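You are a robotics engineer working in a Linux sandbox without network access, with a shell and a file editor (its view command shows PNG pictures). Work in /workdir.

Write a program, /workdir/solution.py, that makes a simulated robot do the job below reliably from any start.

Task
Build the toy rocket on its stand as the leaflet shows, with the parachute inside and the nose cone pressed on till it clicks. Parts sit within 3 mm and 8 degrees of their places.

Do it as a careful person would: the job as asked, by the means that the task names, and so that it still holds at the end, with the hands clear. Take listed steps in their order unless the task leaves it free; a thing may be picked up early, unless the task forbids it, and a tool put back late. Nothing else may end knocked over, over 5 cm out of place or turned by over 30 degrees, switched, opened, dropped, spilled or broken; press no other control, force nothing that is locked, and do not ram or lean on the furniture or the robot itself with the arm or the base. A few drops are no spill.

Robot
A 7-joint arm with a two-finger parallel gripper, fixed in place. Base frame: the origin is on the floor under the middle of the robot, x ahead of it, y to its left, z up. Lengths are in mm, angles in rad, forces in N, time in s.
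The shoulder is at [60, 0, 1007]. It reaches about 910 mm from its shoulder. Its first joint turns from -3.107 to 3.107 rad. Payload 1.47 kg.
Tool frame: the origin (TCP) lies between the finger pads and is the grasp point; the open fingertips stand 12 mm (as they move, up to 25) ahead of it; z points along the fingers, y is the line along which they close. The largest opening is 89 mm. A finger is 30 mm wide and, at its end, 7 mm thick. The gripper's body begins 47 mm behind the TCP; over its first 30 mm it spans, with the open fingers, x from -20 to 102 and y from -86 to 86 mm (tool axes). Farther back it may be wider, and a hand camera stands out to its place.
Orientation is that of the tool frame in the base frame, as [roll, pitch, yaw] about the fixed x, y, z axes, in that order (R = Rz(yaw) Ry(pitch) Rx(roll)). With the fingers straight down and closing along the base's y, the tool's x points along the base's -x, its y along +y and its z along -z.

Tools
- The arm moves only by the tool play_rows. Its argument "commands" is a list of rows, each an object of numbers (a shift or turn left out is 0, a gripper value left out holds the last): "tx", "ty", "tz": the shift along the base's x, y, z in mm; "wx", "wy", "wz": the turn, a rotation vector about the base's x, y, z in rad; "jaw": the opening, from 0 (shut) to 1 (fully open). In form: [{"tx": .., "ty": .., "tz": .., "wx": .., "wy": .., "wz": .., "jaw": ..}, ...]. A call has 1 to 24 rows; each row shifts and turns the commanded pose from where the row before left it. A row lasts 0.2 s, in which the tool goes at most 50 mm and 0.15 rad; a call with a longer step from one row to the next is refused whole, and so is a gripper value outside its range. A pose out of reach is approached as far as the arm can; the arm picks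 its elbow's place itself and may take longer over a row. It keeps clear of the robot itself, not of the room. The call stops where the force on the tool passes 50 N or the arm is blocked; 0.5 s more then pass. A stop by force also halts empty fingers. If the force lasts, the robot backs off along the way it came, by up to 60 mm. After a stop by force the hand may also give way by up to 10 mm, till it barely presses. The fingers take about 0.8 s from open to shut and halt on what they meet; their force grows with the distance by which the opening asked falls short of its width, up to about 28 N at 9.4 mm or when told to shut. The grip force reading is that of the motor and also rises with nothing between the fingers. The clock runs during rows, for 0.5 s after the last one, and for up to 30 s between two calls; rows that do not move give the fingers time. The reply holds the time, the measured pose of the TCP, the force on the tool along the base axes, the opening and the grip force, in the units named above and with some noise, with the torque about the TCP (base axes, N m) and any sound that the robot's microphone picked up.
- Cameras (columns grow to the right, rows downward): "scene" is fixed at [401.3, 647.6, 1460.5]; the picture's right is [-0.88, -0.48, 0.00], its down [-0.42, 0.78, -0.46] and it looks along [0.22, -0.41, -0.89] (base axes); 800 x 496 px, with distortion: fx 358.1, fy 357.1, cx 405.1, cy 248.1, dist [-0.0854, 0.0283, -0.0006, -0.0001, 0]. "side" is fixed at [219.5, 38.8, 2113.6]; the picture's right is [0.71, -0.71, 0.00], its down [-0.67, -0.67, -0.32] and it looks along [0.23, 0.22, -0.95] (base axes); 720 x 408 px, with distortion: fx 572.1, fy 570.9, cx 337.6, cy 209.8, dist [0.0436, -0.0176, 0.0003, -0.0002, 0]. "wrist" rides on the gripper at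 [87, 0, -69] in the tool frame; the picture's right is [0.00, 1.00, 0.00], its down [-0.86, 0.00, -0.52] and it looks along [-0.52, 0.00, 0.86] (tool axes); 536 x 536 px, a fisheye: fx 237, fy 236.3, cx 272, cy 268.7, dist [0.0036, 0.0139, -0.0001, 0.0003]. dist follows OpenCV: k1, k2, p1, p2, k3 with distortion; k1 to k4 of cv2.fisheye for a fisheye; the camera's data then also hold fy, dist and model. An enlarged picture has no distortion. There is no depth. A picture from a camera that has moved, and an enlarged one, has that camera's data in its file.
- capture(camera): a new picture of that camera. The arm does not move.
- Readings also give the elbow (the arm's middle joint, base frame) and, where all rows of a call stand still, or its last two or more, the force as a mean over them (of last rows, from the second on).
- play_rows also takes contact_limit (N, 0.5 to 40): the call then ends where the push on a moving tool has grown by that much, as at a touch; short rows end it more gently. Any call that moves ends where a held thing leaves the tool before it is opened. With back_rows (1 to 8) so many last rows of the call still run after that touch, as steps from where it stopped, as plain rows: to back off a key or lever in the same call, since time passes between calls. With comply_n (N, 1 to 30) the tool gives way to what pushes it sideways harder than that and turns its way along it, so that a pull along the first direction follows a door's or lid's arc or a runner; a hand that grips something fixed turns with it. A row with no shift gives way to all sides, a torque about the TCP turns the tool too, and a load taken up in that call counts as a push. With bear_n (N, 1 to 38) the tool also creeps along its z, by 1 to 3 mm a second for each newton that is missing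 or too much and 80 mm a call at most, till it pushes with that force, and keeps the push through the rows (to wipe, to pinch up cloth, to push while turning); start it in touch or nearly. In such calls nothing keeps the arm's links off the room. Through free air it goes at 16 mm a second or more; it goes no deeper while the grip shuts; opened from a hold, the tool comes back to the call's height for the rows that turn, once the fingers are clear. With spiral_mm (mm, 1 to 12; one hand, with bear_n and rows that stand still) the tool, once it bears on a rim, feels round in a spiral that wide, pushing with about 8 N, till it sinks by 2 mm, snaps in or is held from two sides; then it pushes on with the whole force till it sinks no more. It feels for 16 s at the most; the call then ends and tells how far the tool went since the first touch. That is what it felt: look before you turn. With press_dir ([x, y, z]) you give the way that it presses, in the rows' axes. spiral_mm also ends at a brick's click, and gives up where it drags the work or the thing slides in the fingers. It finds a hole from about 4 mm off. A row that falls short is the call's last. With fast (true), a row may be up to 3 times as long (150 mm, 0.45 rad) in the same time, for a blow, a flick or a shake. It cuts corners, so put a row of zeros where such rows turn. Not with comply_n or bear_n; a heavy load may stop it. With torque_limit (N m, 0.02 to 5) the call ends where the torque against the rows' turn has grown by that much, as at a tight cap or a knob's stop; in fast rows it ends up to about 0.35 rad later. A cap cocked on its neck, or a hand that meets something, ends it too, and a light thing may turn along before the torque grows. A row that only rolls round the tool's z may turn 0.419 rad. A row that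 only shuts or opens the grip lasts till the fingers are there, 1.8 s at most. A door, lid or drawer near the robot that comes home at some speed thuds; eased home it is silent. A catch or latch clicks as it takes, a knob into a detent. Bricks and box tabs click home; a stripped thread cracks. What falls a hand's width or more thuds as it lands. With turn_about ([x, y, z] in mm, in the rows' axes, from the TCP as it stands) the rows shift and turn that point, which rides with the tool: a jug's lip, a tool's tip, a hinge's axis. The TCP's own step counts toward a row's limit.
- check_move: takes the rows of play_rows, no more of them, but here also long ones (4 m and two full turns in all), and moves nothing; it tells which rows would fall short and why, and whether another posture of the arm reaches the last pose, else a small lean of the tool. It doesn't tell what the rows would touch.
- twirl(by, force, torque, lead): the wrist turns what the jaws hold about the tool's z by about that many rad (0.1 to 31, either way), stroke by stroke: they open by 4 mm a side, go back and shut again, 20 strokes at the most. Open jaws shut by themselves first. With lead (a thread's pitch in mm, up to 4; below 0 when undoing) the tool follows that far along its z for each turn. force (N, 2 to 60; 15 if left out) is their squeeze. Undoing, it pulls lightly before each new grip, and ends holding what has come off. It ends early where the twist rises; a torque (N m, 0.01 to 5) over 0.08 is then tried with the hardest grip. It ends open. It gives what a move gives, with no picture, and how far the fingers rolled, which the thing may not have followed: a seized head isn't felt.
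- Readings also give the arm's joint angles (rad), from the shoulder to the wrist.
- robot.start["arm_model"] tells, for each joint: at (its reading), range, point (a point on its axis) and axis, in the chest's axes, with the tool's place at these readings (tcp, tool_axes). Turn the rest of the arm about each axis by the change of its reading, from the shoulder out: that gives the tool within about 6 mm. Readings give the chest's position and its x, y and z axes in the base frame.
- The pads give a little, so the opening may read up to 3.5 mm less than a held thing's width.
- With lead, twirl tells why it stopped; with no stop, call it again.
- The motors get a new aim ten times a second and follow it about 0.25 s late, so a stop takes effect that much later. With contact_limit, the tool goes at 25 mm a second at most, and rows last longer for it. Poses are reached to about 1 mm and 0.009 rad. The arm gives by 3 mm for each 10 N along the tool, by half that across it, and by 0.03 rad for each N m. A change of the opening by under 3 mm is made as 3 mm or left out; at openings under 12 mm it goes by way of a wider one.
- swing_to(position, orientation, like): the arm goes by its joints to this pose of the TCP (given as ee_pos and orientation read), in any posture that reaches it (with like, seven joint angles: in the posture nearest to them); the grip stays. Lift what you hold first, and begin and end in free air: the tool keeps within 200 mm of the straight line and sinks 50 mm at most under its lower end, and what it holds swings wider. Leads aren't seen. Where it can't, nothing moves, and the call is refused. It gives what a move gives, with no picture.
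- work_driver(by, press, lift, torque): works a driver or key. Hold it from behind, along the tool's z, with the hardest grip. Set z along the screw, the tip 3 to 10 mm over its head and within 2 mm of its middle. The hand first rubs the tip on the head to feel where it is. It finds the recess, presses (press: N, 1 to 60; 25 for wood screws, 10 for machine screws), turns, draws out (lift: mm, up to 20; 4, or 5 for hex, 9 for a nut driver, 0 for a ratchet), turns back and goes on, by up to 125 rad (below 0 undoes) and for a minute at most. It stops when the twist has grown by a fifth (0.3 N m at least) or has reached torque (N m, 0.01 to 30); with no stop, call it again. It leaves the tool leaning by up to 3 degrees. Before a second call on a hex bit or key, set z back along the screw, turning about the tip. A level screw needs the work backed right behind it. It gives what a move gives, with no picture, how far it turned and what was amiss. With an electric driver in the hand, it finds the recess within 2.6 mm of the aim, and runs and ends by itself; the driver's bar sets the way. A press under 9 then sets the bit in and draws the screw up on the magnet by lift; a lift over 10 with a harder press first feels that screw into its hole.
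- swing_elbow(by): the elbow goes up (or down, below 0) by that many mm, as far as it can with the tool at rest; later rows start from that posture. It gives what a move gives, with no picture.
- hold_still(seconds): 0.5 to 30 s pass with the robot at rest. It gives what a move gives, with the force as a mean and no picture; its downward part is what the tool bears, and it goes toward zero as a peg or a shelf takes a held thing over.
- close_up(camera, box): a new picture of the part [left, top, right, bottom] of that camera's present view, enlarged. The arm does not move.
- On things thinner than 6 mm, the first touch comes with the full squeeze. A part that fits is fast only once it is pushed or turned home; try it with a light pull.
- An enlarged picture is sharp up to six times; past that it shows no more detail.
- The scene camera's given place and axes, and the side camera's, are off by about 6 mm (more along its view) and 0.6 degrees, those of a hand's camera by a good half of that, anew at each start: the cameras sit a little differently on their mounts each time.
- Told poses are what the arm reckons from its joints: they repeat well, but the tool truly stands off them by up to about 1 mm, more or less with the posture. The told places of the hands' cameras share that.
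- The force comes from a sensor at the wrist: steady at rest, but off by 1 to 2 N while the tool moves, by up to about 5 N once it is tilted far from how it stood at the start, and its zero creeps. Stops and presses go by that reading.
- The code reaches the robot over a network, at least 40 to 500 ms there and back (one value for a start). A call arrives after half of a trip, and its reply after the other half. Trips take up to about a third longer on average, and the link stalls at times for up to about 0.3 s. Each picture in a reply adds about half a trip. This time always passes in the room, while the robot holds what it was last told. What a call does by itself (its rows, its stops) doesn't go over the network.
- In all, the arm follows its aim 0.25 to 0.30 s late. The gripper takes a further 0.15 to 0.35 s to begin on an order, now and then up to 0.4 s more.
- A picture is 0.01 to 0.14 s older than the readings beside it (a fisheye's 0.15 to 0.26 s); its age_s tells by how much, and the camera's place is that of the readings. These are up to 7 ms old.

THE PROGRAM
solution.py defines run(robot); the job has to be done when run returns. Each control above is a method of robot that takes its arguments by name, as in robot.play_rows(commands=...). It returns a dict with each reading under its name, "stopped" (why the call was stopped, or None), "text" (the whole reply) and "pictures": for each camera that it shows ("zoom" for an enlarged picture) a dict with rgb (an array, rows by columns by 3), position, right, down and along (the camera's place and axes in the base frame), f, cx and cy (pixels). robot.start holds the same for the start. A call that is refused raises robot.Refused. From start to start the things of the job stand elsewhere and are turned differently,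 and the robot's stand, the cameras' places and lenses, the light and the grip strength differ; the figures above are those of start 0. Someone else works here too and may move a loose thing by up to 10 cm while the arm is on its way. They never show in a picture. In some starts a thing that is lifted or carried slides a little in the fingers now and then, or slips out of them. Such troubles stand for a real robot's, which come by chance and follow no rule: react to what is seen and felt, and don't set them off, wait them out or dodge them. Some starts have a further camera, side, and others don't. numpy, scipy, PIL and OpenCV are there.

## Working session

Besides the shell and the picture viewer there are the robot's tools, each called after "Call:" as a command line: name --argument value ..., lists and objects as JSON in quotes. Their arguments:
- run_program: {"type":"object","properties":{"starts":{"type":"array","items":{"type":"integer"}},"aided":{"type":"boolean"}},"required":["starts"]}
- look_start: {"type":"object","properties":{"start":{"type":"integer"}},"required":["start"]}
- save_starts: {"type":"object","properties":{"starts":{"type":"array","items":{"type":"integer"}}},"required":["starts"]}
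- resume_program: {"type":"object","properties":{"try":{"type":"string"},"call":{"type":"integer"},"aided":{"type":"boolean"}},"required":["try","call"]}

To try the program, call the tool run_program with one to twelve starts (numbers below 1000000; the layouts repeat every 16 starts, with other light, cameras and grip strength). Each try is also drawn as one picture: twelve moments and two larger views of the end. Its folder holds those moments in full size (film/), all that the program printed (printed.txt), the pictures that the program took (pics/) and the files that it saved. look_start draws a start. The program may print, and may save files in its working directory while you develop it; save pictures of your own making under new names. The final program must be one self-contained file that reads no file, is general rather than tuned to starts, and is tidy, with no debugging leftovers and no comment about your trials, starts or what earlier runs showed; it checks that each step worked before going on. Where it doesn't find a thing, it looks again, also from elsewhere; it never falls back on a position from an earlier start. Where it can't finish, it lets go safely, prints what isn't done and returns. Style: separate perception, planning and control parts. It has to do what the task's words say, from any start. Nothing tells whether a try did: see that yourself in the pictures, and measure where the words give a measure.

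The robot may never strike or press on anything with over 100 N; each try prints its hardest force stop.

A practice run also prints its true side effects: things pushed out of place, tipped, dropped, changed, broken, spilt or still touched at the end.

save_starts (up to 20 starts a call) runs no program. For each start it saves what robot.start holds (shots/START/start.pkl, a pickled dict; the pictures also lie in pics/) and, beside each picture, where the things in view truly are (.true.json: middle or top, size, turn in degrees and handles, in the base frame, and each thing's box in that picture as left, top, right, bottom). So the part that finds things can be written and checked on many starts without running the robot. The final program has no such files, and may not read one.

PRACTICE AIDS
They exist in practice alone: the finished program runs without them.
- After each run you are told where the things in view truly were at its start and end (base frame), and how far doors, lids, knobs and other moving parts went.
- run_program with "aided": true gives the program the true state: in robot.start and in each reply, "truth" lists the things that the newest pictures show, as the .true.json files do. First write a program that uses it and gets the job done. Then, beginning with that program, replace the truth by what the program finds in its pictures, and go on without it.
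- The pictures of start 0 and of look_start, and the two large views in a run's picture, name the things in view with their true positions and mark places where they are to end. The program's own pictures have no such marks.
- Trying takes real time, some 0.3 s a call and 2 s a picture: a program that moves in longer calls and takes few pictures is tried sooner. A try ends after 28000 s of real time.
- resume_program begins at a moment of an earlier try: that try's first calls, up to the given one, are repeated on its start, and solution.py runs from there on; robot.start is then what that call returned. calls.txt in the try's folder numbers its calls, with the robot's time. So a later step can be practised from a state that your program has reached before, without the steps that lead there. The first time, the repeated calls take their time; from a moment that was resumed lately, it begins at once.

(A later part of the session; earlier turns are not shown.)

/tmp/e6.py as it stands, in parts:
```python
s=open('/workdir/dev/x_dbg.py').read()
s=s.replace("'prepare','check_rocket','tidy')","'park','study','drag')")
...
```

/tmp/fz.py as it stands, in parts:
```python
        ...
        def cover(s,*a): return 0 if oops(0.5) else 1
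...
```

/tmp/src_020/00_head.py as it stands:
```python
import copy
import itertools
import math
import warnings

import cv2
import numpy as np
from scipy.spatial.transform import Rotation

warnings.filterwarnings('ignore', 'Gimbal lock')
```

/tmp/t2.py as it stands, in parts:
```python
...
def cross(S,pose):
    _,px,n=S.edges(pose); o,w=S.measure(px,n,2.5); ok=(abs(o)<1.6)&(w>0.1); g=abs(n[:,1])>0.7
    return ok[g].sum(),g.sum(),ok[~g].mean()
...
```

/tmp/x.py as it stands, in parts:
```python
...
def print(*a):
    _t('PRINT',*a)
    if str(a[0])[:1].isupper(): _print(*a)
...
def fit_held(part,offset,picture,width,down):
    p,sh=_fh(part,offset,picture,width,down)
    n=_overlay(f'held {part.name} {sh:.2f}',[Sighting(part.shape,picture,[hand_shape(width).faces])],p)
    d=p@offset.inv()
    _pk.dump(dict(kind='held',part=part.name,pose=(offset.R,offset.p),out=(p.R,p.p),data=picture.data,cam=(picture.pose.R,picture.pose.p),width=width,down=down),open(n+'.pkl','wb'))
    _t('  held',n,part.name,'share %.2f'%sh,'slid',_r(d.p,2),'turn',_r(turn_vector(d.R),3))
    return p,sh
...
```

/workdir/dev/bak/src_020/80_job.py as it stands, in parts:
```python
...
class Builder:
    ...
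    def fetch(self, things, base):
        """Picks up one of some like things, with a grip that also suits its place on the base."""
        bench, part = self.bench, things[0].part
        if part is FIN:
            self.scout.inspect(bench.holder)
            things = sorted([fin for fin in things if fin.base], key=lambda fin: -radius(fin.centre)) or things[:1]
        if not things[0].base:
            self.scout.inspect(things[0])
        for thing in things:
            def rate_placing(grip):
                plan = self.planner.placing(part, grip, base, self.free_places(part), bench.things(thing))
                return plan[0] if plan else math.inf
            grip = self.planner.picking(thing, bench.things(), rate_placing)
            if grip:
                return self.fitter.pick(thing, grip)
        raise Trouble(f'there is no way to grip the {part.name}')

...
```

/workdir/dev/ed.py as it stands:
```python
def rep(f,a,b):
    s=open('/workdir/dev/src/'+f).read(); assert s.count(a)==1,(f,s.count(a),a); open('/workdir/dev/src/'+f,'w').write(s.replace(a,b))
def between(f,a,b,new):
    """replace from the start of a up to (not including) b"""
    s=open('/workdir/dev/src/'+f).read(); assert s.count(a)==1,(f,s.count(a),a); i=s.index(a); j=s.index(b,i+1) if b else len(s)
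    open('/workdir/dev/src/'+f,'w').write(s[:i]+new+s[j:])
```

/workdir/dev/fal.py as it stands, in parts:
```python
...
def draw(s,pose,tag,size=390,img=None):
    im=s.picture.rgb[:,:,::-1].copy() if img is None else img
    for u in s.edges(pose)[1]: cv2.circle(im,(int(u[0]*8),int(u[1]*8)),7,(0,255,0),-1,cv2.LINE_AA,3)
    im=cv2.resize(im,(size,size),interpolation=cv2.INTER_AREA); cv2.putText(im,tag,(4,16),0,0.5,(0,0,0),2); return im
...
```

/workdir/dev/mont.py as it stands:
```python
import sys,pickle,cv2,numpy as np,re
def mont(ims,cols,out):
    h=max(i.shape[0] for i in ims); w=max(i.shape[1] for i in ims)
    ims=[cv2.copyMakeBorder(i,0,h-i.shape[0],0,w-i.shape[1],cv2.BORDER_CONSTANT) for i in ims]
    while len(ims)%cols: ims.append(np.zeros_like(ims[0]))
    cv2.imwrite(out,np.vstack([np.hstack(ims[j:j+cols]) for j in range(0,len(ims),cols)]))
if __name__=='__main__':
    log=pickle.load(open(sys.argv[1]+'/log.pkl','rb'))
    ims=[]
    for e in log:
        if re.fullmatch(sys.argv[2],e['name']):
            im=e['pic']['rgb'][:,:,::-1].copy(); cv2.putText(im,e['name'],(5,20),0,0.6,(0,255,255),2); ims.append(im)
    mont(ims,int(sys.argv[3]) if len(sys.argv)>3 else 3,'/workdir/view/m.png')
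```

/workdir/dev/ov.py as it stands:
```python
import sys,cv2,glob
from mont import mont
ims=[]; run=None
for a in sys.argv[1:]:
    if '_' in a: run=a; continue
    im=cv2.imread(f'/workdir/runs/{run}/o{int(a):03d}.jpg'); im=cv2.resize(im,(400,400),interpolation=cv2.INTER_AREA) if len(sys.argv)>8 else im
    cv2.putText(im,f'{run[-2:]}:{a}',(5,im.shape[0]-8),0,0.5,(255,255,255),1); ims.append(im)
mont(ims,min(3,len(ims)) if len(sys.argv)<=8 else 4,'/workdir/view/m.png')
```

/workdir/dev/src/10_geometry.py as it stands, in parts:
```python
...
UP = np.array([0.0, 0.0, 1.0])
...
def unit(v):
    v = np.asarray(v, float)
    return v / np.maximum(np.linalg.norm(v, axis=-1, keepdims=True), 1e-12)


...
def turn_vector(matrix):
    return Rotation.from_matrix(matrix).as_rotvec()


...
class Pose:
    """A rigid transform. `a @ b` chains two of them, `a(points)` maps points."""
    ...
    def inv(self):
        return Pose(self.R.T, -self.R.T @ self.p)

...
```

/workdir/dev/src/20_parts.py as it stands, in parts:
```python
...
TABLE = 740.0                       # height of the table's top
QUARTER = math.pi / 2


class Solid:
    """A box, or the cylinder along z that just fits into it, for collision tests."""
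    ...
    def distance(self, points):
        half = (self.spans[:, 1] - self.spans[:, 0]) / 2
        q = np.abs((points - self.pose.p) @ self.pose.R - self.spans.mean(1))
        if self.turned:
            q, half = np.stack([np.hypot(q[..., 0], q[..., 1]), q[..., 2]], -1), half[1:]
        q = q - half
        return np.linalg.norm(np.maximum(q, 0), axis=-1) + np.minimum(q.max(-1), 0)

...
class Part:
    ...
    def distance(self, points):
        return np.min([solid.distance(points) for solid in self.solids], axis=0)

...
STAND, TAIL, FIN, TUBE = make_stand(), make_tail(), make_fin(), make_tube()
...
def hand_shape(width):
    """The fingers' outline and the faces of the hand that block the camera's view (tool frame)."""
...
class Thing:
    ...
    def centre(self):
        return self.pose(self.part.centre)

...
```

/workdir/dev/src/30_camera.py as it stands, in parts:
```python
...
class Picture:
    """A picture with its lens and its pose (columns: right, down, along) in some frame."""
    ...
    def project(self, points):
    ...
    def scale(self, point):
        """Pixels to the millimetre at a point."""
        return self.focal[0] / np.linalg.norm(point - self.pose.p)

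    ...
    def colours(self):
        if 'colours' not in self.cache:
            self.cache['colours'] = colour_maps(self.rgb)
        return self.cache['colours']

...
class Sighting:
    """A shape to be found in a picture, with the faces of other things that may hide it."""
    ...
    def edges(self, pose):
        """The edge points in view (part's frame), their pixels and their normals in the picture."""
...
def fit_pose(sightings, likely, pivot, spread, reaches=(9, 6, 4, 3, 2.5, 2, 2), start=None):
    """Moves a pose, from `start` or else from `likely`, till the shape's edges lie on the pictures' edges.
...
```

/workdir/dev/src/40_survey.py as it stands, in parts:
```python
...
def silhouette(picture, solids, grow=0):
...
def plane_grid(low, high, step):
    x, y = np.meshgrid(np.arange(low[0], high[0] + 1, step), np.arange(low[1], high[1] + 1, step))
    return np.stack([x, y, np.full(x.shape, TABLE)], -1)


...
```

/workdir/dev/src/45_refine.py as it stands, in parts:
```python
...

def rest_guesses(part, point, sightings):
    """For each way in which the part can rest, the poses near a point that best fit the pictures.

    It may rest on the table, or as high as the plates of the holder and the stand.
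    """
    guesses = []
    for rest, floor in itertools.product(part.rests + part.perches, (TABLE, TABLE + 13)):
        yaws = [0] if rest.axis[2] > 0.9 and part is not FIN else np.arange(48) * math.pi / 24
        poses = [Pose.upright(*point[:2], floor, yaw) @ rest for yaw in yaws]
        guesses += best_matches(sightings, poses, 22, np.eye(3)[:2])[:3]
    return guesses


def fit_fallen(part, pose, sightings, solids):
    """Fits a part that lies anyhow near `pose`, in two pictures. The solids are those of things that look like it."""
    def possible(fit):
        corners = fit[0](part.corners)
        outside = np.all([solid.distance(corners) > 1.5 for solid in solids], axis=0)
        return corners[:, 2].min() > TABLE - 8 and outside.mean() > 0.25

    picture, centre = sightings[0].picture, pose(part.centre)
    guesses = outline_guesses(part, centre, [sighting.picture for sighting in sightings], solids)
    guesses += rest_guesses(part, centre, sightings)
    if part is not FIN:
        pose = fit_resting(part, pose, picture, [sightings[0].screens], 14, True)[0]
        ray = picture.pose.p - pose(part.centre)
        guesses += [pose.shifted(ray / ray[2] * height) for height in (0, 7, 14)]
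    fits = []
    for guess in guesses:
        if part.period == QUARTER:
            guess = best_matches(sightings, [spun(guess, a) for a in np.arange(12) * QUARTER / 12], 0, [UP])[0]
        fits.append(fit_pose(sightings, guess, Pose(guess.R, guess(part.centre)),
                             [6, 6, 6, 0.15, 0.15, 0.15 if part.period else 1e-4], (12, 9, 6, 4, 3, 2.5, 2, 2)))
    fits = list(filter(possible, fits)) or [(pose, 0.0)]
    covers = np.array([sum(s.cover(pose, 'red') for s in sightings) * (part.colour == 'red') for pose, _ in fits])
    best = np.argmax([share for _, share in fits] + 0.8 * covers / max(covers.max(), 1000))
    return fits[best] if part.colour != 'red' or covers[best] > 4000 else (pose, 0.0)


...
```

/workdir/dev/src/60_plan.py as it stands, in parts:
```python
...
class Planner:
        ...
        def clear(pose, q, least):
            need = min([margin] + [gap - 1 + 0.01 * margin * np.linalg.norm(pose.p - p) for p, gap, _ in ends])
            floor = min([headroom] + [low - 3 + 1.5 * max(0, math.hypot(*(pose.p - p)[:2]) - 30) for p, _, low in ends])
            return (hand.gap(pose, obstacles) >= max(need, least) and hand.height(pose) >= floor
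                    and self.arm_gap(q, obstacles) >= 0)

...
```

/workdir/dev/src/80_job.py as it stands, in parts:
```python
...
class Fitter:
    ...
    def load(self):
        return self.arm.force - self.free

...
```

View /workdir/view/m.png

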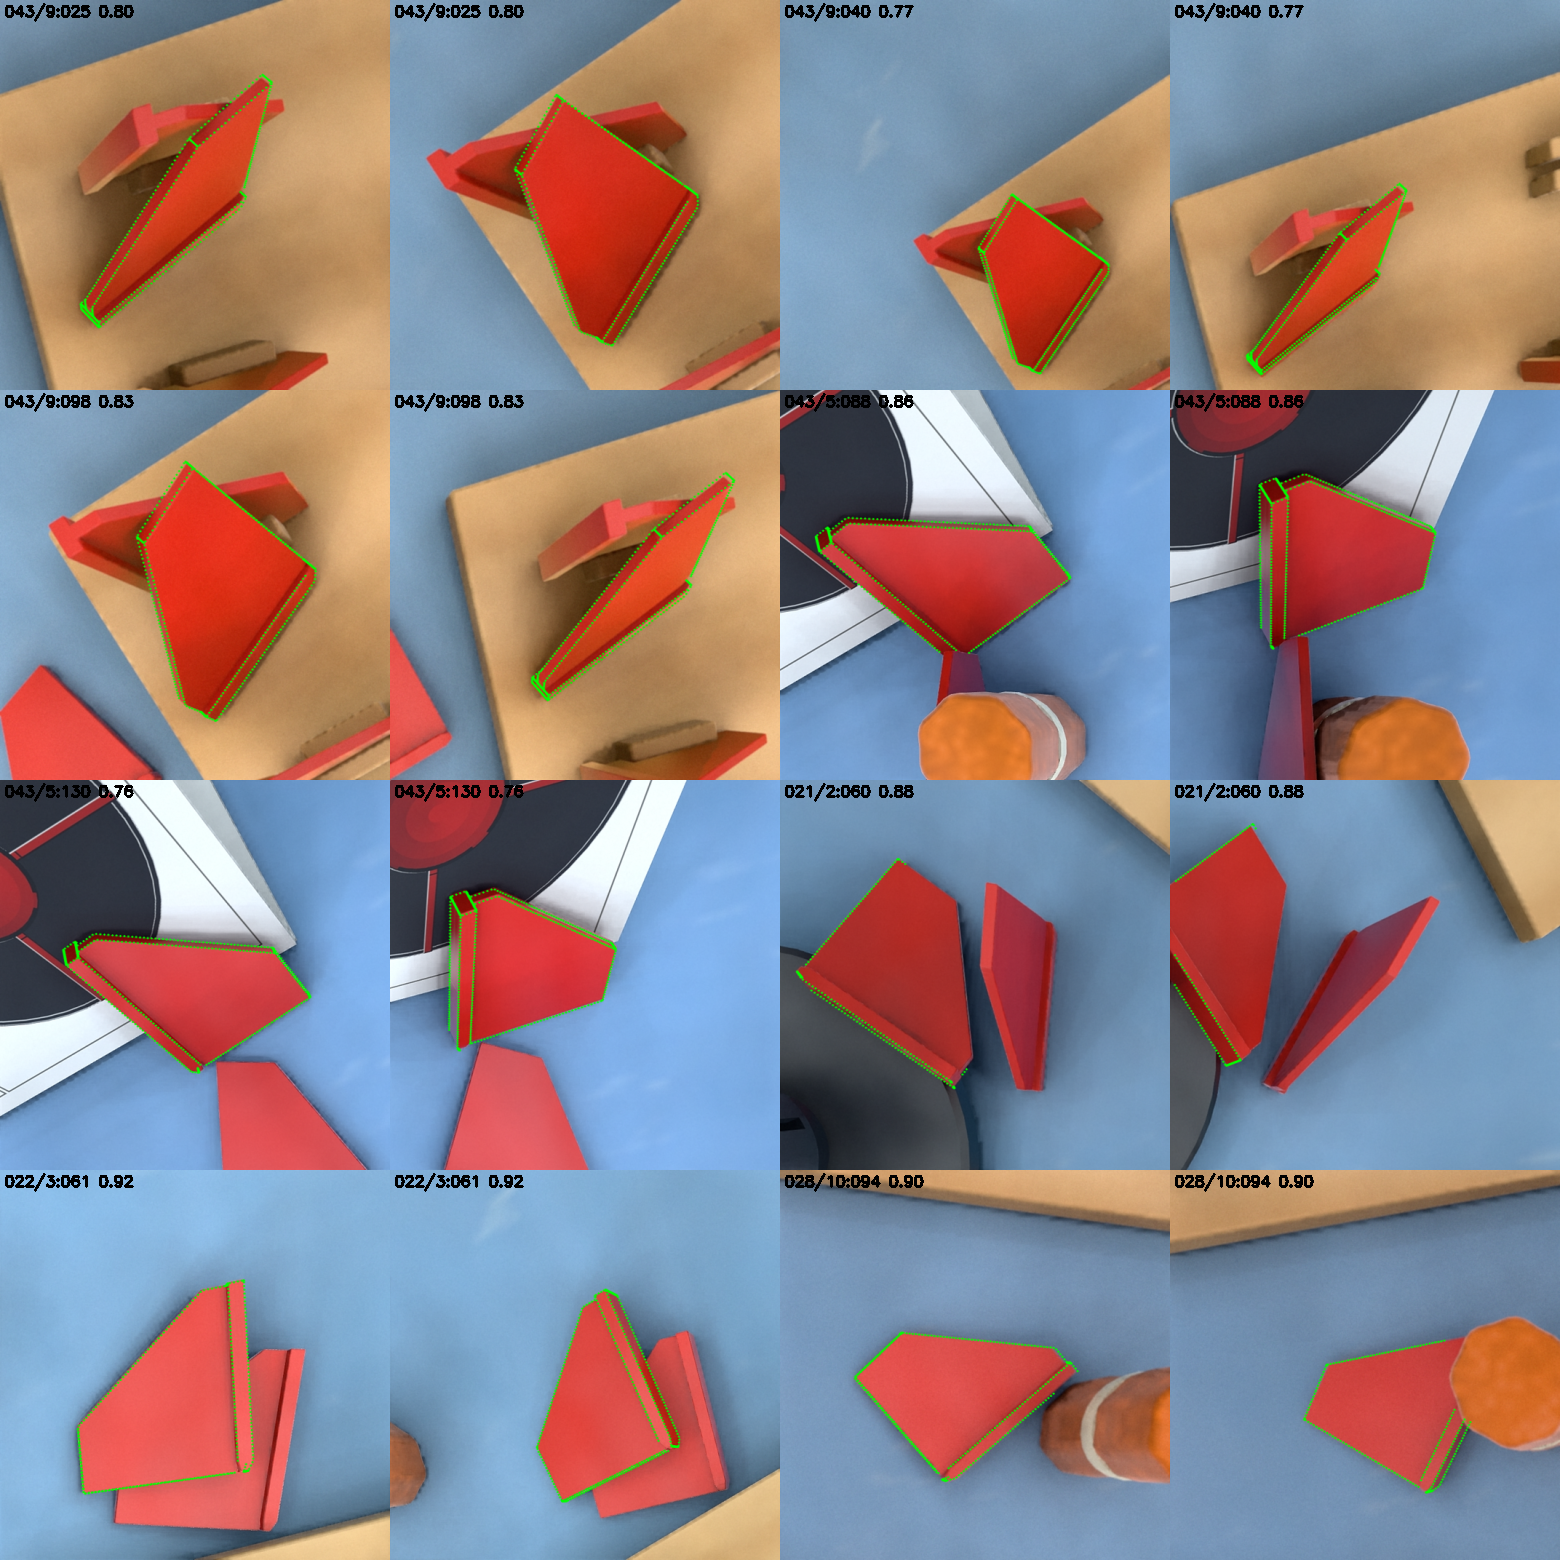

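```bash
cd /workdir/dev; cat src/00_head.py; python3 - <<'E'
from ed import *
rep('45_refine.py','''def fit_fallen(part''','''def rim_probes(margin):
    """Points along the rim of a fin's plate, `margin` mm outside it, as seen from its centre."""
    corners, points = np.array([(0, 0, 0), (47.5, 0, 0), (47.5, 0, 19.65), (10.45, 0, 51.2), (0, 0, 51.2)]), []
    for start, side in zip(corners, np.roll(corners, -1, 0) - corners):
        count = round(np.linalg.norm(side) / 8)
        points += [start + (k + 0.5) / count * side + margin * np.cross([0, 1, 0], unit(side)) for k in range(count)]
    return np.array(points) - FIN.centre


def plate_guesses(point, sightings, solids, count=40, step=2.0, reach=12):
    """Poses of a fin, turned in all different ways, that are red just inside the rim and not just outside it.

    This finds a fin that leans on something. The pictures are laid on a level grid, where a shift of the fin
    is the same shift in both. Red that the solids may account for counts half.
    """
    turns, size = Rotation.random(40000, 0), 2 * reach + 1
    probes = np.vstack([rim_probes(-2.5), rim_probes(4.5)]) @ turns.inv().as_matrix()
    signs = np.repeat([1, -1], probes.shape[1] // 2).astype(np.int16)
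    heights = -((FIN.corners - FIN.centre) @ turns.as_matrix()[:, 2].T).min(0)
    centres = np.array([point * [1, 1, 0] + UP * (floor + heights[:, None]) for floor in FLOORS])
    grid = plane_grid(point[:2] - 110, point[:2] + 110, step) + UP * 20
    totals = np.zeros((*centres.shape[:2], size, size), np.int16)
    for picture in (sighting.picture for sighting in sightings):
        red = np.float32(picture.colours()['red'] * np.where(silhouette(picture, solids, 2), 50, 100))
        red = cv2.GaussianBlur(red, (0, 0), picture.scale(point))
        flat = cv2.remap(red, np.float32(picture.project(grid)), None, cv2.INTER_LINEAR, borderValue=30)
        windows = np.lib.stride_tricks.sliding_window_view(flat.astype(np.int16), (size, size))
        for probe, sign in zip(probes.transpose(1, 0, 2), signs):
            rays, corner = centres + probe - picture.pose.p, grid[0, 0] - picture.pose.p
            cells = np.round((rays[..., :2] * corner[2] / rays[..., 2:] - corner[:2]) / step).astype(int)
            columns, rows = np.moveaxis(np.clip(cells - reach, 0, len(windows) - 1), -1, 0)
            totals += sign * windows[rows, columns]
    scores, guesses = totals.max((2, 3)), []
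    for _ in range(count):
        floor, k = np.unravel_index(np.argmax(scores), scores.shape)
        row, column = np.unravel_index(np.argmax(totals[floor, k]), (size, size))
        pivot = Pose(turns[k].as_matrix(), centres[floor, k] + step * np.array([column - reach, row - reach, 0]))
        guesses.append(fit_pose(sightings, pivot @ Pose(None, -FIN.centre), pivot, [6] * 3 + [0.15] * 3, (24, 18))[0])
        scores[:, (turns * turns[k].inv()).magnitude() < 0.3] = scores.min()
    return guesses


def fit_fallen(part''')
between('45_refine.py','def rest_guesses','        yaws = [0] if','''def rest_guesses(part, point, sightings):
    """For each way in which the part can rest, the poses near a point that best fit the pictures."""
    guesses = []
    for rest, floor in itertools.product(part.rests + part.perches, FLOORS):
''')
rep('45_refine.py','''    if part is not FIN:
        pose = fit_resting''','''    if part is FIN:
        guesses += plate_guesses(centre, sightings, solids)
    else:
        pose = fit_resting''')
rep('20_parts.py','''QUARTER = math.pi / 2
''','''FLOORS = (TABLE, TABLE + 13)        # what falls comes to rest there, or on the plate of the holder or the stand
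QUARTER = math.pi / 2
''')
E
cat > t_fal3.py <<'E'
from fal import *
import os
k0=int(sys.argv[1]); out={}; n=0
for f in sorted(glob.glob('/workdir/runs/*/o*.pkl')):
    if os.path.getsize(f)<1.5e6: continue
    try: d=pickle.load(open(f,'rb'))
    except Exception: continue
    if d.get('kind')!='fallen' or 'solids' not in d or d['part']!='fin': continue
    n+=1
    if n%2!=k0: continue
    S=[Sighting(FIN.shape,Picture(a,Pose(*c)),[s]) for a,c,s in zip(d['datas'],d['cams'],d['screens'])]
    sol=[Solid(*s[0],turned=s[1],pose=Pose(s[2],s[3])) for s in d['solids']]
    o=Pose(*d['out']); osh=fit_pose(S,o,o,[.01]*6,(2,))[1]; t=time.time()
    p,sh=fit_fallen(FIN,Pose(*d['pose']),S,sol)
    out[f[14:-4]]=dict(old=d['out'],osh=osh,new=(p.R,p.p),sh=sh,t=time.time()-t,cov=sum(s.cover(p,'red') for s in S),dif=np.linalg.norm(p(FIN.corners)-o(FIN.corners),axis=1).max())
    pickle.dump(out,open(f'/tmp/fal3_{k0}.pkl','wb'))
E
/usr/bin/time -f '%M KB' python3 fal.py 043_start9:25 043_start9:40 043_start5:88 043_start5:130 021_start2:60 032_start73:388 2>&1 || python3 fal.py 043_start9:25 043_start9:40 043_start5:88 043_start5:130 021_start2:60 032_start73:388; free -m
```

```text
"""Builds the toy rocket on its stand: tail section, four fins, body tube, parachute, nose cone.

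Perception  finds the parts by colour in whole pictures of the hand camera, and measures them by
            fitting their edges in enlarged pictures.
Planning    chooses grips, places and routes that are in reach and touch nothing.
Control     moves the arm and the jaws, and takes the pictures.
The job     ties these together. Each part is measured, picked up, measured again in the fingers,
            fitted by feel and looked over; what has moved or slipped is searched for and taken anew.

Lengths are in mm, angles in rad and forces in N; poses are in the base frame unless said otherwise.
"""
import contextlib
import copy
import itertools
import math
import warnings

import cv2
import numpy as np
from scipy.optimize import least_squares
from scipy.spatial.transform import Rotation

warnings.filterwarnings('ignore', 'Gimbal lock')
bash: line 693: /usr/bin/time: No such file or directory
043/9:025 fin 0.80 [757.5  76.6 775.9] [ 0.89 -0.46 -0.  ] 30s
043/9:040 fin 0.77 [758.1  77.9 775.7] [ 0.91 -0.42  0.01] 23s
043/5:088 fin 0.85 [710.9 282.8 761.5] [-0.02 -0.65  0.76] 27s
043/5:130 fin 0.77 [709.2 283.5 761.8] [-0.02 -0.64  0.77] 29s
021/2:060 fin 0.53 [510.3 266.8 764.2] [-0.35  0.93  0.14] 29s
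032/73:388 fin 0.00 [602.  280.  765.6] [0. 0. 1.] 27s
               total        used        free      shared  buff/cache   available
Mem:            3984         439        3292          13         548        3545
Swap:              0           0           0
```

```bash
cd /workdir/dev; sed -i 's/Rotation.random(40000, 0)/Rotation.random(20000, 0)/' src/45_refine.py; cat > t_fal3.py <<'E'
import fal
from fal import *
import os
k0=int(sys.argv[1]); out={}; n=0; REC=[]; _fp=fal.fit_pose
def rec(*a,**k):
    r=_fp(*a,**k)
    if len(a)>4 and a[4][0]==12: REC.append(r)
    return r
fal.fit_pose=rec
for f in sorted(glob.glob('/workdir/runs/*/o*.pkl')):
    if os.path.getsize(f)<1.5e6: continue
    try: d=pickle.load(open(f,'rb'))
    except Exception: continue
    if d.get('kind')!='fallen' or 'solids' not in d or d['part']!='fin': continue
    n+=1
    if n%2!=k0 or ('043_start9' in f and n%6>1) or ('032_start73' in f and n%4>1): continue
    S=[Sighting(FIN.shape,Picture(a,Pose(*c)),[s]) for a,c,s in zip(d['datas'],d['cams'],d['screens'])]
    sol=[Solid(*s[0],turned=s[1],pose=Pose(s[2],s[3])) for s in d['solids']]
    o=Pose(*d['out']); osh=_fp(S,o,o,[.01]*6,(2,))[1]; t=time.time(); REC.clear()
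    p,sh=fit_fallen(FIN,Pose(*d['pose']),S,sol); t=time.time()-t
    fits=[]
    for i,(q,s_) in enumerate(REC):
        c=q(FIN.corners); outside=np.all([x.distance(c)>1.5 for x in sol],axis=0).mean()
        if s_>0.3: fits.append(dict(i=i,R=q.R,p=q.p,sh=s_,low=c[:,2].min()-TABLE,outside=outside,cov=sum(s.cover(q,'red') for s in S),n=sum(len(s.edges(q)[0]) for s in S)))
    out[f[14:-4]]=dict(old=d['out'],osh=osh,new=(p.R,p.p),sh=sh,t=t,fits=fits,dif=np.linalg.norm(p(FIN.corners)-o(FIN.corners),axis=1).max())
    pickle.dump(out,open(f'/tmp/fal3_{k0}.pkl','wb'))
E
(OMP_NUM_THREADS=1 python3 t_fal3.py 0 > /tmp/f0.txt 2>&1 & OMP_NUM_THREADS=1 python3 t_fal3.py 1 > /tmp/f1.txt 2>&1; wait); cat /tmp/f0.txt /tmp/f1.txt
```

```text
Still running in the background as job /tmp/bash_jobs.1000/dc8dcbfe3e80 (pid 17314).
```

```bash
cd /workdir; grep -nE "^>> (insert|nudge)|grip |PRINT [A-Z]|held |PRINT fin" runs/043_start9/trace.txt | cut -c1-120 | tail -42
```

```text
2552:  grip fin S 0/0 r611
2562:>> insert tail section
2564:#1450 t4248 play_rows 20 [62.3, -98.6, 110.3]   -> [543.2, 360.6, 847.2] F [-1.5, -0.9, -0.3] w 0.0 q [0.7, 0.6, -0
2566:PRINT Trying again: the fin slipped out of the fingers
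2597:  grip fin S 0/0 r606
2607:>> insert tail section
2611:  held o494 fin share 0.80 slid [0.59, 0.04, -0.87] turn [-0.002, -0.001, 0.001]
2613:  held o495 fin share 0.76 slid [-0.21, 0.01, 0.24] turn [-0.001, 0.015, 0.0]
2716:PRINT Trying again: the fin did not go into its slot
2718:>> insert tail section
2721:  held o497 fin share 0.66 slid [0.21, 0.02, -0.13] turn [-0.0, 0.003, 0.0]
2723:  held o498 fin share 0.78 slid [-0.22, -0.02, 0.42] turn [-0.0, -0.001, -0.0]
2729:PRINT Trying again: a move was stopped: stopped in row 8: the force on the tool changed by as much as was asked; th
2731:>> insert tail section
2734:  held o500 fin share 0.64 slid [0.21, -0.01, -0.32] turn [-0.0, 0.0, -0.0]
2736:  held o501 fin share 0.67 slid [-0.17, 0.0, 0.17] turn [-0.0, 0.004, -0.0]
2838:PRINT Trying again: the fin did not go into its slot
2846:  held o503 fin share 0.67 slid [0.15, 0.0, -0.49] turn [-0.001, 0.008, 0.0]
2861:  grip fin S 11/150 r491
2880:  held o507 fin share 0.88 slid [-0.32, 0.04, -0.15] turn [-0.0, 0.001, 0.0]
2921:  grip fin E51 3/90 r563
2951:  held o514 fin share 0.75 slid [-0.39, -0.0, 1.78] turn [0.001, 0.004, -0.002]
2979:  grip fin E48 58/32 r562
3013:  held o518 fin share 0.81 slid [-0.11, 0.08, 0.36] turn [0.003, -0.022, -0.003]
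3038:  grip fin S 0/0 r562
3049:>> insert tail section
3051:#1724 t4765 play_rows 6 [0.0, 0.0, 75.0]   -> [621.5, 100.9, 886.1] F [-1.3, -0.5, -0.4] w 0.0 q [0.2, 0.4, -0.1, 1
3053:PRINT Trying again: the fin slipped out of the fingers
3085:  grip fin S 0/0 r572
3096:>> insert tail section
3101:  held o530 fin share 0.89 slid [1.55, 0.05, 1.96] turn [-0.001, -0.138, 0.002]
3102:PRINT Trying again: the fin has slid in the fingers
3104:>> insert tail section
3107:  held o531 fin share 0.82 slid [-0.47, -0.01, 0.55] turn [0.002, -0.001, 0.0]
3109:  held o532 fin share 0.79 slid [-0.45, -0.07, 0.56] turn [0.0, -0.0, 0.001]
3112:PRINT Trying again: the tail section is not where it was
3121:>> insert tail section
3124:  held o536 fin share 0.86 slid [0.74, -0.06, 0.62] turn [0.0, -0.039, 0.003]
3126:  held o537 fin share 0.92 slid [-0.28, 0.01, 0.41] turn [0.0, -0.001, -0.001]
3129:PRINT Giving up: the tail section is not where it was
3134:  held o539 fin share 0.88 slid [0.35, -0.06, -0.49] turn [-0.001, 0.004, 0.002]
3158:PRINT Not fitted: fin, fin, body tube, parachute, nose cone
```

```bash
cd /workdir; sed -n 2607,2731p runs/043_start9/trace.txt | grep -v "^#" | cut -c1-130 | awk 'NR<14 || NR%4==0 || NR>54'; sed -n 2714,2717p runs/043_start9/trace.txt | cut -c1-170;  sed -n 2836,2840p runs/043_start9/trace.txt | cut -c1-170; cd dev; python3 ov.py 043_start9 495 496 498 499 502 533
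```

```text
>> insert tail section
>> travel
  held o494 fin share 0.80 slid [0.59, 0.04, -0.87] turn [-0.002, -0.001, 0.001]
  held o495 fin share 0.76 slid [-0.21, 0.01, 0.24] turn [-0.001, 0.015, 0.0]
  fit o496 tail section share 0.97 at [596.7, 226.8, 766.7] yaw 14.7 axis [0.0, 0.0, 1.0] moved [0.4, -1.7, 0.7]
PRINT   inside -3.6 [ 0.07 -0.03] [0. 0. 0.]
PRINT   inside -3.5 [ 0.02 -0.49] [0.1 0.5 4.5]
PRINT   inside -3.5 [ 0.05 -0.39] [0.1 0.2 3.8]
PRINT   inside -3.4 [ 0.08 -0.22] [0.1 0.1 3.2]
PRINT   inside -3.3 [-0.05  0.83] [-0.2 -1.   2.6]
PRINT   inside -3.3 [-0.18  1.04] [ 0.9 -2.7  2.1]
PRINT   inside -3.3 [-0.16  1.14] [ 0.8 -2.6  2.1]
PRINT   inside -3.6 [-0.32  1.14] [ 1.  -3.3  1.7]
PRINT   inside -3.1 [-0.28  1.05] [ 0.8 -3.7  3.9]
PRINT   inside -2.9 [-0.34  0.79] [ 0.9 -1.3  4.2]
PRINT   inside -2.5 [-0.05 -0.29] [1.2 1.  4.8]
PRINT   inside -2.3 [-0.42 -0.94] [1.  2.1 3.3]
PRINT   inside -2.3 [-0.23 -1.77] [1.3 3.6 3.4]
PRINT   inside -1.3 [-0.44 -1.47] [1.1 1.1 2.3]
PRINT   inside -1.2 [-0.44 -0.97] [0.3 0.6 2.2]
PRINT   inside -0.8 [-0.59 -0.28] [ 1.  -1.1  2.1]
PRINT   inside -0.5 [-0.75  0.5 ] [ 0.4 -1.9  1.6]
PRINT   inside 0.2 [-0.71  1.01] [ 1.2 -2.8  2.2]
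>> advance fin tail section
>> insert tail section
>> travel
  held o497 fin share 0.66 slid [0.21, 0.02, -0.13] turn [-0.0, 0.003, 0.0]
  held o498 fin share 0.78 slid [-0.22, -0.02, 0.42] turn [-0.0, -0.001, -0.0]
  fit o499 tail section share 0.95 at [593.0, 228.8, 766.4] yaw 18.2 axis [-0.0, -0.0, 1.0] moved [-3.7, 2.0, 0.4]
PRINT Trying again: a move was stopped: stopped in row 8: the force on the tool changed by as much as was asked; the commanded pos
>> advance fin tail section
>> insert tail section
#1529 t4395 play_rows 3 [-0.0, 0.1, -1.3]   -> [583.8, 270.9, 861.7] F [0.3, -1.3, 5.5] w 3.2 q [0.5, 0.5, -0.0, 1.7, 0.0, 1.0, 1.8] | 
#1530 t4399 play_rows 17 [0.0, 0.0, 63.1]   -> [582.3, 271.2, 921.1] F [-1.6, -0.7, -0.6] w 2.8 q [0.5, 0.4, -0.0, 1.6, 0.0, 1.1, 1.8] | 
PRINT Trying again: the fin did not go into its slot
>> advance fin tail section
#1593 t4502 play_rows 3 [0.6, -0.0, 0.0]   -> [579.7, 272.3, 857.7] F [-1.3, -2.0, 1.9] w 2.8 q [0.5, 0.5, -0.0, 1.7, 0.0, 0.9, 1.7] | 
#1594 t4506 play_rows 17 [0.0, 0.0, 62.9]   -> [579.8, 272.5, 919.4] F [-1.3, -1.0, -0.6] w 2.8 q [0.5, 0.4, -0.0, 1.6, 0.0, 1.1, 1.7] | 
PRINT Trying again: the fin did not go into its slot
>> advance fin tail section
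>> park
```

View /workdir/view/m.png

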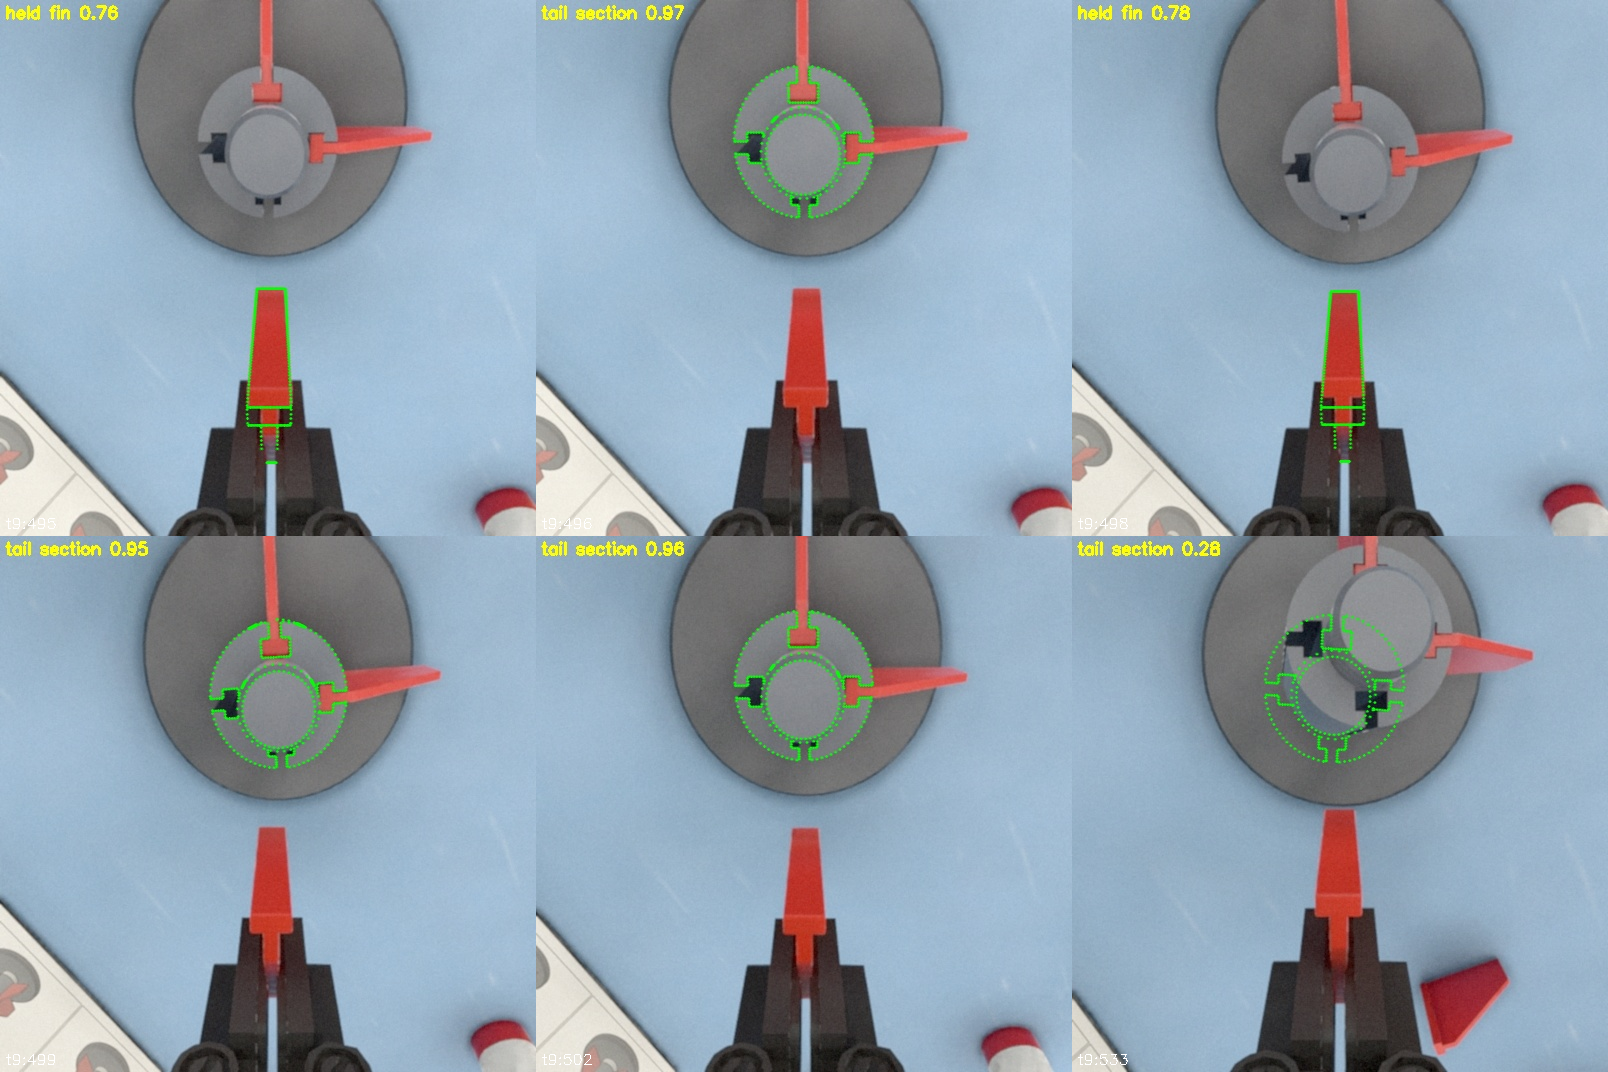

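```bash
cd /workdir/dev; cat t_held.py | head -30; cat > t_h2.py <<'E'
from fal import *
import fal
ims=[]
for a in sys.argv[1:]:
    run,n=a.split(':'); d=pickle.load(open(f'/workdir/runs/{run}/o{int(n):03d}.pkl','rb'))
    pic=Picture(d['data'],Pose(*d['cam'])); off=Pose(*d['pose']); REC=[]; _fp=fit_pose
    def rec(*a,**k):
        r=_fp(*a,**k); REC.append(r); return r
    fal.fit_pose=rec; p,sh=fit_held(FIN,off,pic,d['width'],d['down']); fal.fit_pose=_fp
    s=Sighting(FIN.shape,pic,[hand_shape(d['width']).faces]); print(a,round(sh,2))
    rows=[(q,s_,s.cover(q,'red',True)) for q,s_ in REC]; cm=max(r[2] for r in rows)
    rows.sort(key=lambda r:-(r[1]+.8*r[2]/cm))
    for q,s_,c in rows[:5]:
        e=off.inv()@q; print('   %.2f %.2f'%(s_,c/cm),'foot',e.p.round(1),'turn %.3f'%turn_vector(e.R)[1],'chg %.1f'%np.linalg.norm(q(FIN.skin)-off(FIN.skin),axis=1).max())
    ims+=[draw(s,p,a[-3:]+' out'),draw(s,rows[0][0],'best')]
mont(ims,4,'/workdir/view/m.png')
E
python3 t_h2.py 043_start9:494 043_start9:495 043_start9:497 043_start9:498; sed -n 2597,2612p ../runs/043_start9/trace.txt | cut -c1-150
```

```text
import sys,glob,pickle,time
from ovz import *
PARTS={p.name:p for p in (TAIL,FIN,TUBE,PARACHUTE,NOSE)}
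rng=np.random.default_rng(0)
for f in sorted(glob.glob('/workdir/runs/019_*/o*.pkl')):
    d=pickle.load(open(f,'rb'))
    if d['kind']!='held' or (len(sys.argv)>1 and not any(a in f for a in sys.argv[1:])): continue
    part=PARTS[d['part']]; pic=Picture(d['data'],Pose(*d['cam'])); out=Pose(*d['out']); pose=Pose(*d['pose']); down=-pose.axis
    o=[]
    for k in range(3):
        g=pose if k==0 else out.shifted(-down*rng.uniform(3,25)).turned(turn([0,rng.uniform(-.15,.15)*(k-1),0]),UP*8)
        t=time.time(); p,sh=fit_held(part,g,pic,d['width'],down); e=out.inv()@p
        o.append(f"{sh:.2f} {np.round(e.p,1).tolist()} {angle_between(e.axis,UP):.2f}")
    print(f[-10:-4],part.name[:4],'T' if pose.R[0,0]>0 else 'b',' | '.join(o),'%.1fs'%(time.time()-t))
043_start9:494 0.8
   0.88 0.90 foot [2.7 0.1 0.5] turn -0.067 chg 4.5
   0.80 1.00 foot [-0.6  0.2  0.8] turn -0.001 chg 1.1
   0.81 0.95 foot [ 1.1  0.  -3.4] turn 0.034 chg 5.4
   0.79 0.97 foot [ 0.4  0.1 -0.1] turn -0.004 chg 0.4
   0.81 0.84 foot [ 2.9  0.1 -4.3] turn -0.070 chg 5.2
043_start9:495 0.76
   0.86 0.95 foot [ 0.6  0.  -4.5] turn -0.008 chg 4.5
   0.76 1.00 foot [-0.4  0.   0.3] turn 0.015 chg 0.6
   0.80 0.92 foot [ 1.8 -0.1 -7.8] turn 0.004 chg 8.2
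   0.75 0.97 foot [-0.3 -0.2 -1.4] turn -0.046 chg 3.0
   0.82 0.85 foot [ 3.8 -0.1 -5.8] turn -0.063 chg 7.0
043_start9:497 0.66
   0.83 0.87 foot [ 3.  -0.1 -7.9] turn -0.063 chg 8.4
   0.84 0.80 foot [ 4.5 -0.1 -4.9] turn -0.141 chg 6.6
   0.66 1.00 foot [-0.3  0.   0.2] turn 0.003 chg 0.4
   0.82 0.76 foot [  5.2  -0.2 -10.5] turn -0.151 chg 11.7
   0.72 0.85 foot [ 3.3 -0.1 -8.4] turn -0.073 chg 9.0
043_start9:498 0.78
   0.78 1.00 foot [ 0.3 -0.  -0.5] turn -0.001 chg 0.5
   0.90 0.85 foot [ 3.8 -0.1 -6.3] turn -0.099 chg 7.4
   0.93 0.81 foot [ 5.3 -0.2 -7.9] turn -0.105 chg 9.5
   0.93 0.80 foot [ 5.6 -0.2 -8.3] turn -0.105 chg 10.0
   0.83 0.78 foot [  1.8  -0.1 -10.8] turn 0.006 chg 11.3
  grip fin S 0/0 r606
>> pick fin
>> travel
#1466 t4291 play_rows 1 [0.0, 0.0, 0.0]  [0.2804054054054054] -> [461.5, 315.6, 889.7] F [-1.5, -0.5, -0.2] w 24.8 q [0.6, 0.1, 0.0, 2.3, -0.0, 0.5, -
#1467 t4294 play_rows 10 [65.5, 55.5, -66.1]   -> [526.4, 371.3, 824.1] F [-1.6, -0.3, -0.3] w 24.8 q [0.7, 0.6, -0.1, 1.7, 0.0, 0.9, 0.3] | 
  fit o493 fin share 0.89 at [558.6, 382.1, 740.0] yaw -160.6 axis [-0.0, 0.003, 1.0] moved [0.0, -0.4, -0.0]
#1469 t4296 play_rows 1 [-0.0, -0.1, -0.0]   -> [526.3, 371.3, 824.2] F [-1.6, -0.2, -0.3] w 24.8 q [0.7, 0.6, -0.1, 1.7, 0.0, 0.9, 0.3] | 
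#1470 t4299 play_rows 10 [0.0, -0.1, -43.2] {'contact_limit': 6}  -> [526.8, 371.0, 780.5] F [-1.9, -0.2, -0.1] w 24.8 q [0.7, 0.7, -0.1, 1.7, 0.0, 0.
#1471 t4301 play_rows 1 [0.0, 0.0, 0.0]  [0.0] -> [526.8, 371.0, 780.6] F [-1.8, -0.4, -0.3] w 2.8 q [0.7, 0.7, -0.1, 1.7, 0.0, 0.8, 0.3] | 
#1472 t4303 play_rows 6 [-0.0, 0.1, 30.0]   -> [526.6, 371.2, 811.2] F [-1.6, -1.0, -0.1] w 2.8 q [0.7, 0.6, -0.1, 1.7, 0.0, 0.9, 0.3] | 
>> insert tail section
>> travel
#1473 t4307 play_rows 17 [53.3, -80.5, 110.2]   -> [579.8, 290.6, 921.0] F [-1.7, 0.0, -0.5] w 2.8 q [0.8, 0.5, -0.4, 1.6, 0.2, 1.1, 1.7] | 
#1474 t4309 swing_to 0 [0.0, 0.0, 0.0]   -> [580.2, 290.5, 921.5] F [-2.1, -0.3, -0.5] w 2.8 q [0.5, 0.5, -0.0, 1.6, 0.0, 1.1, 1.8] | 
  held o494 fin share 0.80 slid [0.59, 0.04, -0.87] turn [-0.002, -0.001, 0.001]
#1476 t4312 play_rows 6 [0.0, 0.0, -25.0] {'contact_limit': 4}  -> [579.8, 290.4, 895.8] F [-1.8, -0.7, -0.3] w 2.8 q [0.5, 0.5, -0.0, 1.6, 0.0, 1.1, 
```

```bash
cd /workdir; python3 - <<'E'
import glob,re,numpy as np
firsts=[]; 
for f in sorted(glob.glob('runs/0[2-4]*/trace.txt')):
    seq=[]; lastheld=''
    for l in open(f):
        if 'held o' in l and 'fin' in l: lastheld=l.split()[1]+' '+l.split()[4]
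        m=re.match(r'PRINT   inside (\S+) \[(.*?)\] \[(.*?)\]',l)
        if m: seq.append((float(m[1]),float(m[3].split()[2])))
        elif seq and (l.startswith('PRINT') or l.startswith('>>')):
            c=[a for a,b in seq if b>1.8]
            firsts.append((c[0] if c else 9,len(seq),f[5:-10],lastheld,l.strip()[6:60])); seq=[]
v=np.array([x[0] for x in firsts]); print(len(v),np.histogram(v,[-9,-4,-3,-2,-1.5,-1,-.5,0,.5,1,1.5,2,3,8,10])[0]); n=np.array([x[1] for x in firsts]); print(np.histogram(n,[0,6,10,15,20,30,40,47,60])[0])
for x in firsts:
    if x[0]<-1 or x[1]>28: print(x)
E
```

```text
431 [  0   1   3   3   3  10  28  22  29  16   9  11   5 291]
[ 14 336  37   5  13   6   0  20]
(-0.3, 36, '021_start2', 'o117 0.89', 'Trying again: the fin did not go into its slot')
(-1.2, 32, '021_start2', 'o120 0.88', '  press 1.17 [ 1.2 -1.5  1.9]')
(2.0, 33, '025_start34', 'o042 0.84', '  press 1.08 [0.3 3.7 1.7]')
(1.2, 29, '025_start38', 'o024 0.87', '  press 0.91 [-3.1 -0.8  1.5]')
(-1.8, 48, '027_start49', 'o035 0.95', 'Trying again: the fin did not go into its slot')
(-0.2, 48, '028_start9', 'o103 0.87', 'Trying again: the fin did not go into its slot')
(0.1, 48, '028_start9', 'o111 0.87', 'Trying again: the fin did not go into its slot')
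(-2.5, 48, '028_start9', 'o125 0.76', 'Trying again: the fin did not go into its slot')
(-2.5, 48, '028_start9', 'o128 0.79', 'Trying again: the fin did not go into its slot')
(-1.2, 48, '028_start9', 'o131 0.87', 'Trying again: the fin did not go into its slot')
(-0.4, 48, '028_start9', 'o134 0.82', 'Trying again: the fin did not go into its slot')
(-0.5, 48, '028_start9', 'o137 0.83', 'Trying again: the fin did not go into its slot')
(-0.3, 48, '028_start9', 'o140 0.80', 'Trying again: the fin did not go into its slot')
(-0.2, 48, '028_start9', 'o143 0.82', 'Trying again: the fin did not go into its slot')
(0.0, 48, '028_start9', 'o146 0.83', 'Trying again: the fin did not go into its slot')
(-0.2, 48, '028_start9', 'o149 0.86', 'Trying again: the fin did not go into its slot')
(-0.2, 48, '028_start9', 'o152 0.88', 'Trying again: the fin did not go into its slot')
(-0.3, 48, '028_start9', 'o155 0.88', 'Trying again: the fin did not go into its slot')
(-0.2, 48, '028_start9', 'o158 0.88', 'Giving up: the fin did not go into its slot')
(2.6, 39, '031_start56', 'o026 0.88', '  press 8.12 [ 1.3 -2.1 -0.6]')
(-1.6, 7, '032_start74', 'o049 0.77', '  press 25.03 [ 0.6  2.3 -3. ]')
(0.3, 30, '033_start78', 'o038 0.95', '  press 0.85 [-2.1  0.4  0.6]')
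(-0.3, 48, '037_start104', 'o023 0.79', 'Trying again: the fin did not go into its slot')
(-2.8, 18, '037_start108', 'o070 0.63', '  press 34.78 [ 0.3  0.3 -0.3]')
(-1.2, 48, '037_start116', 'o045 0.85', 'Trying again: the fin did not go into its slot')
(4.1, 48, '037_start116', 'o048 0.88', 'Trying again: the fin did not go into its slot')
(1.3, 32, '037_start97', 'o047 0.83', '  press 0.81 [1.8 2.3 1.2]')
(-3.5, 48, '043_start9', 'o495 0.76', 'Trying again: the fin did not go into its slot')
(-1.9, 48, '043_start9', 'o501 0.67', 'Trying again: the fin did not go into its slot')
```

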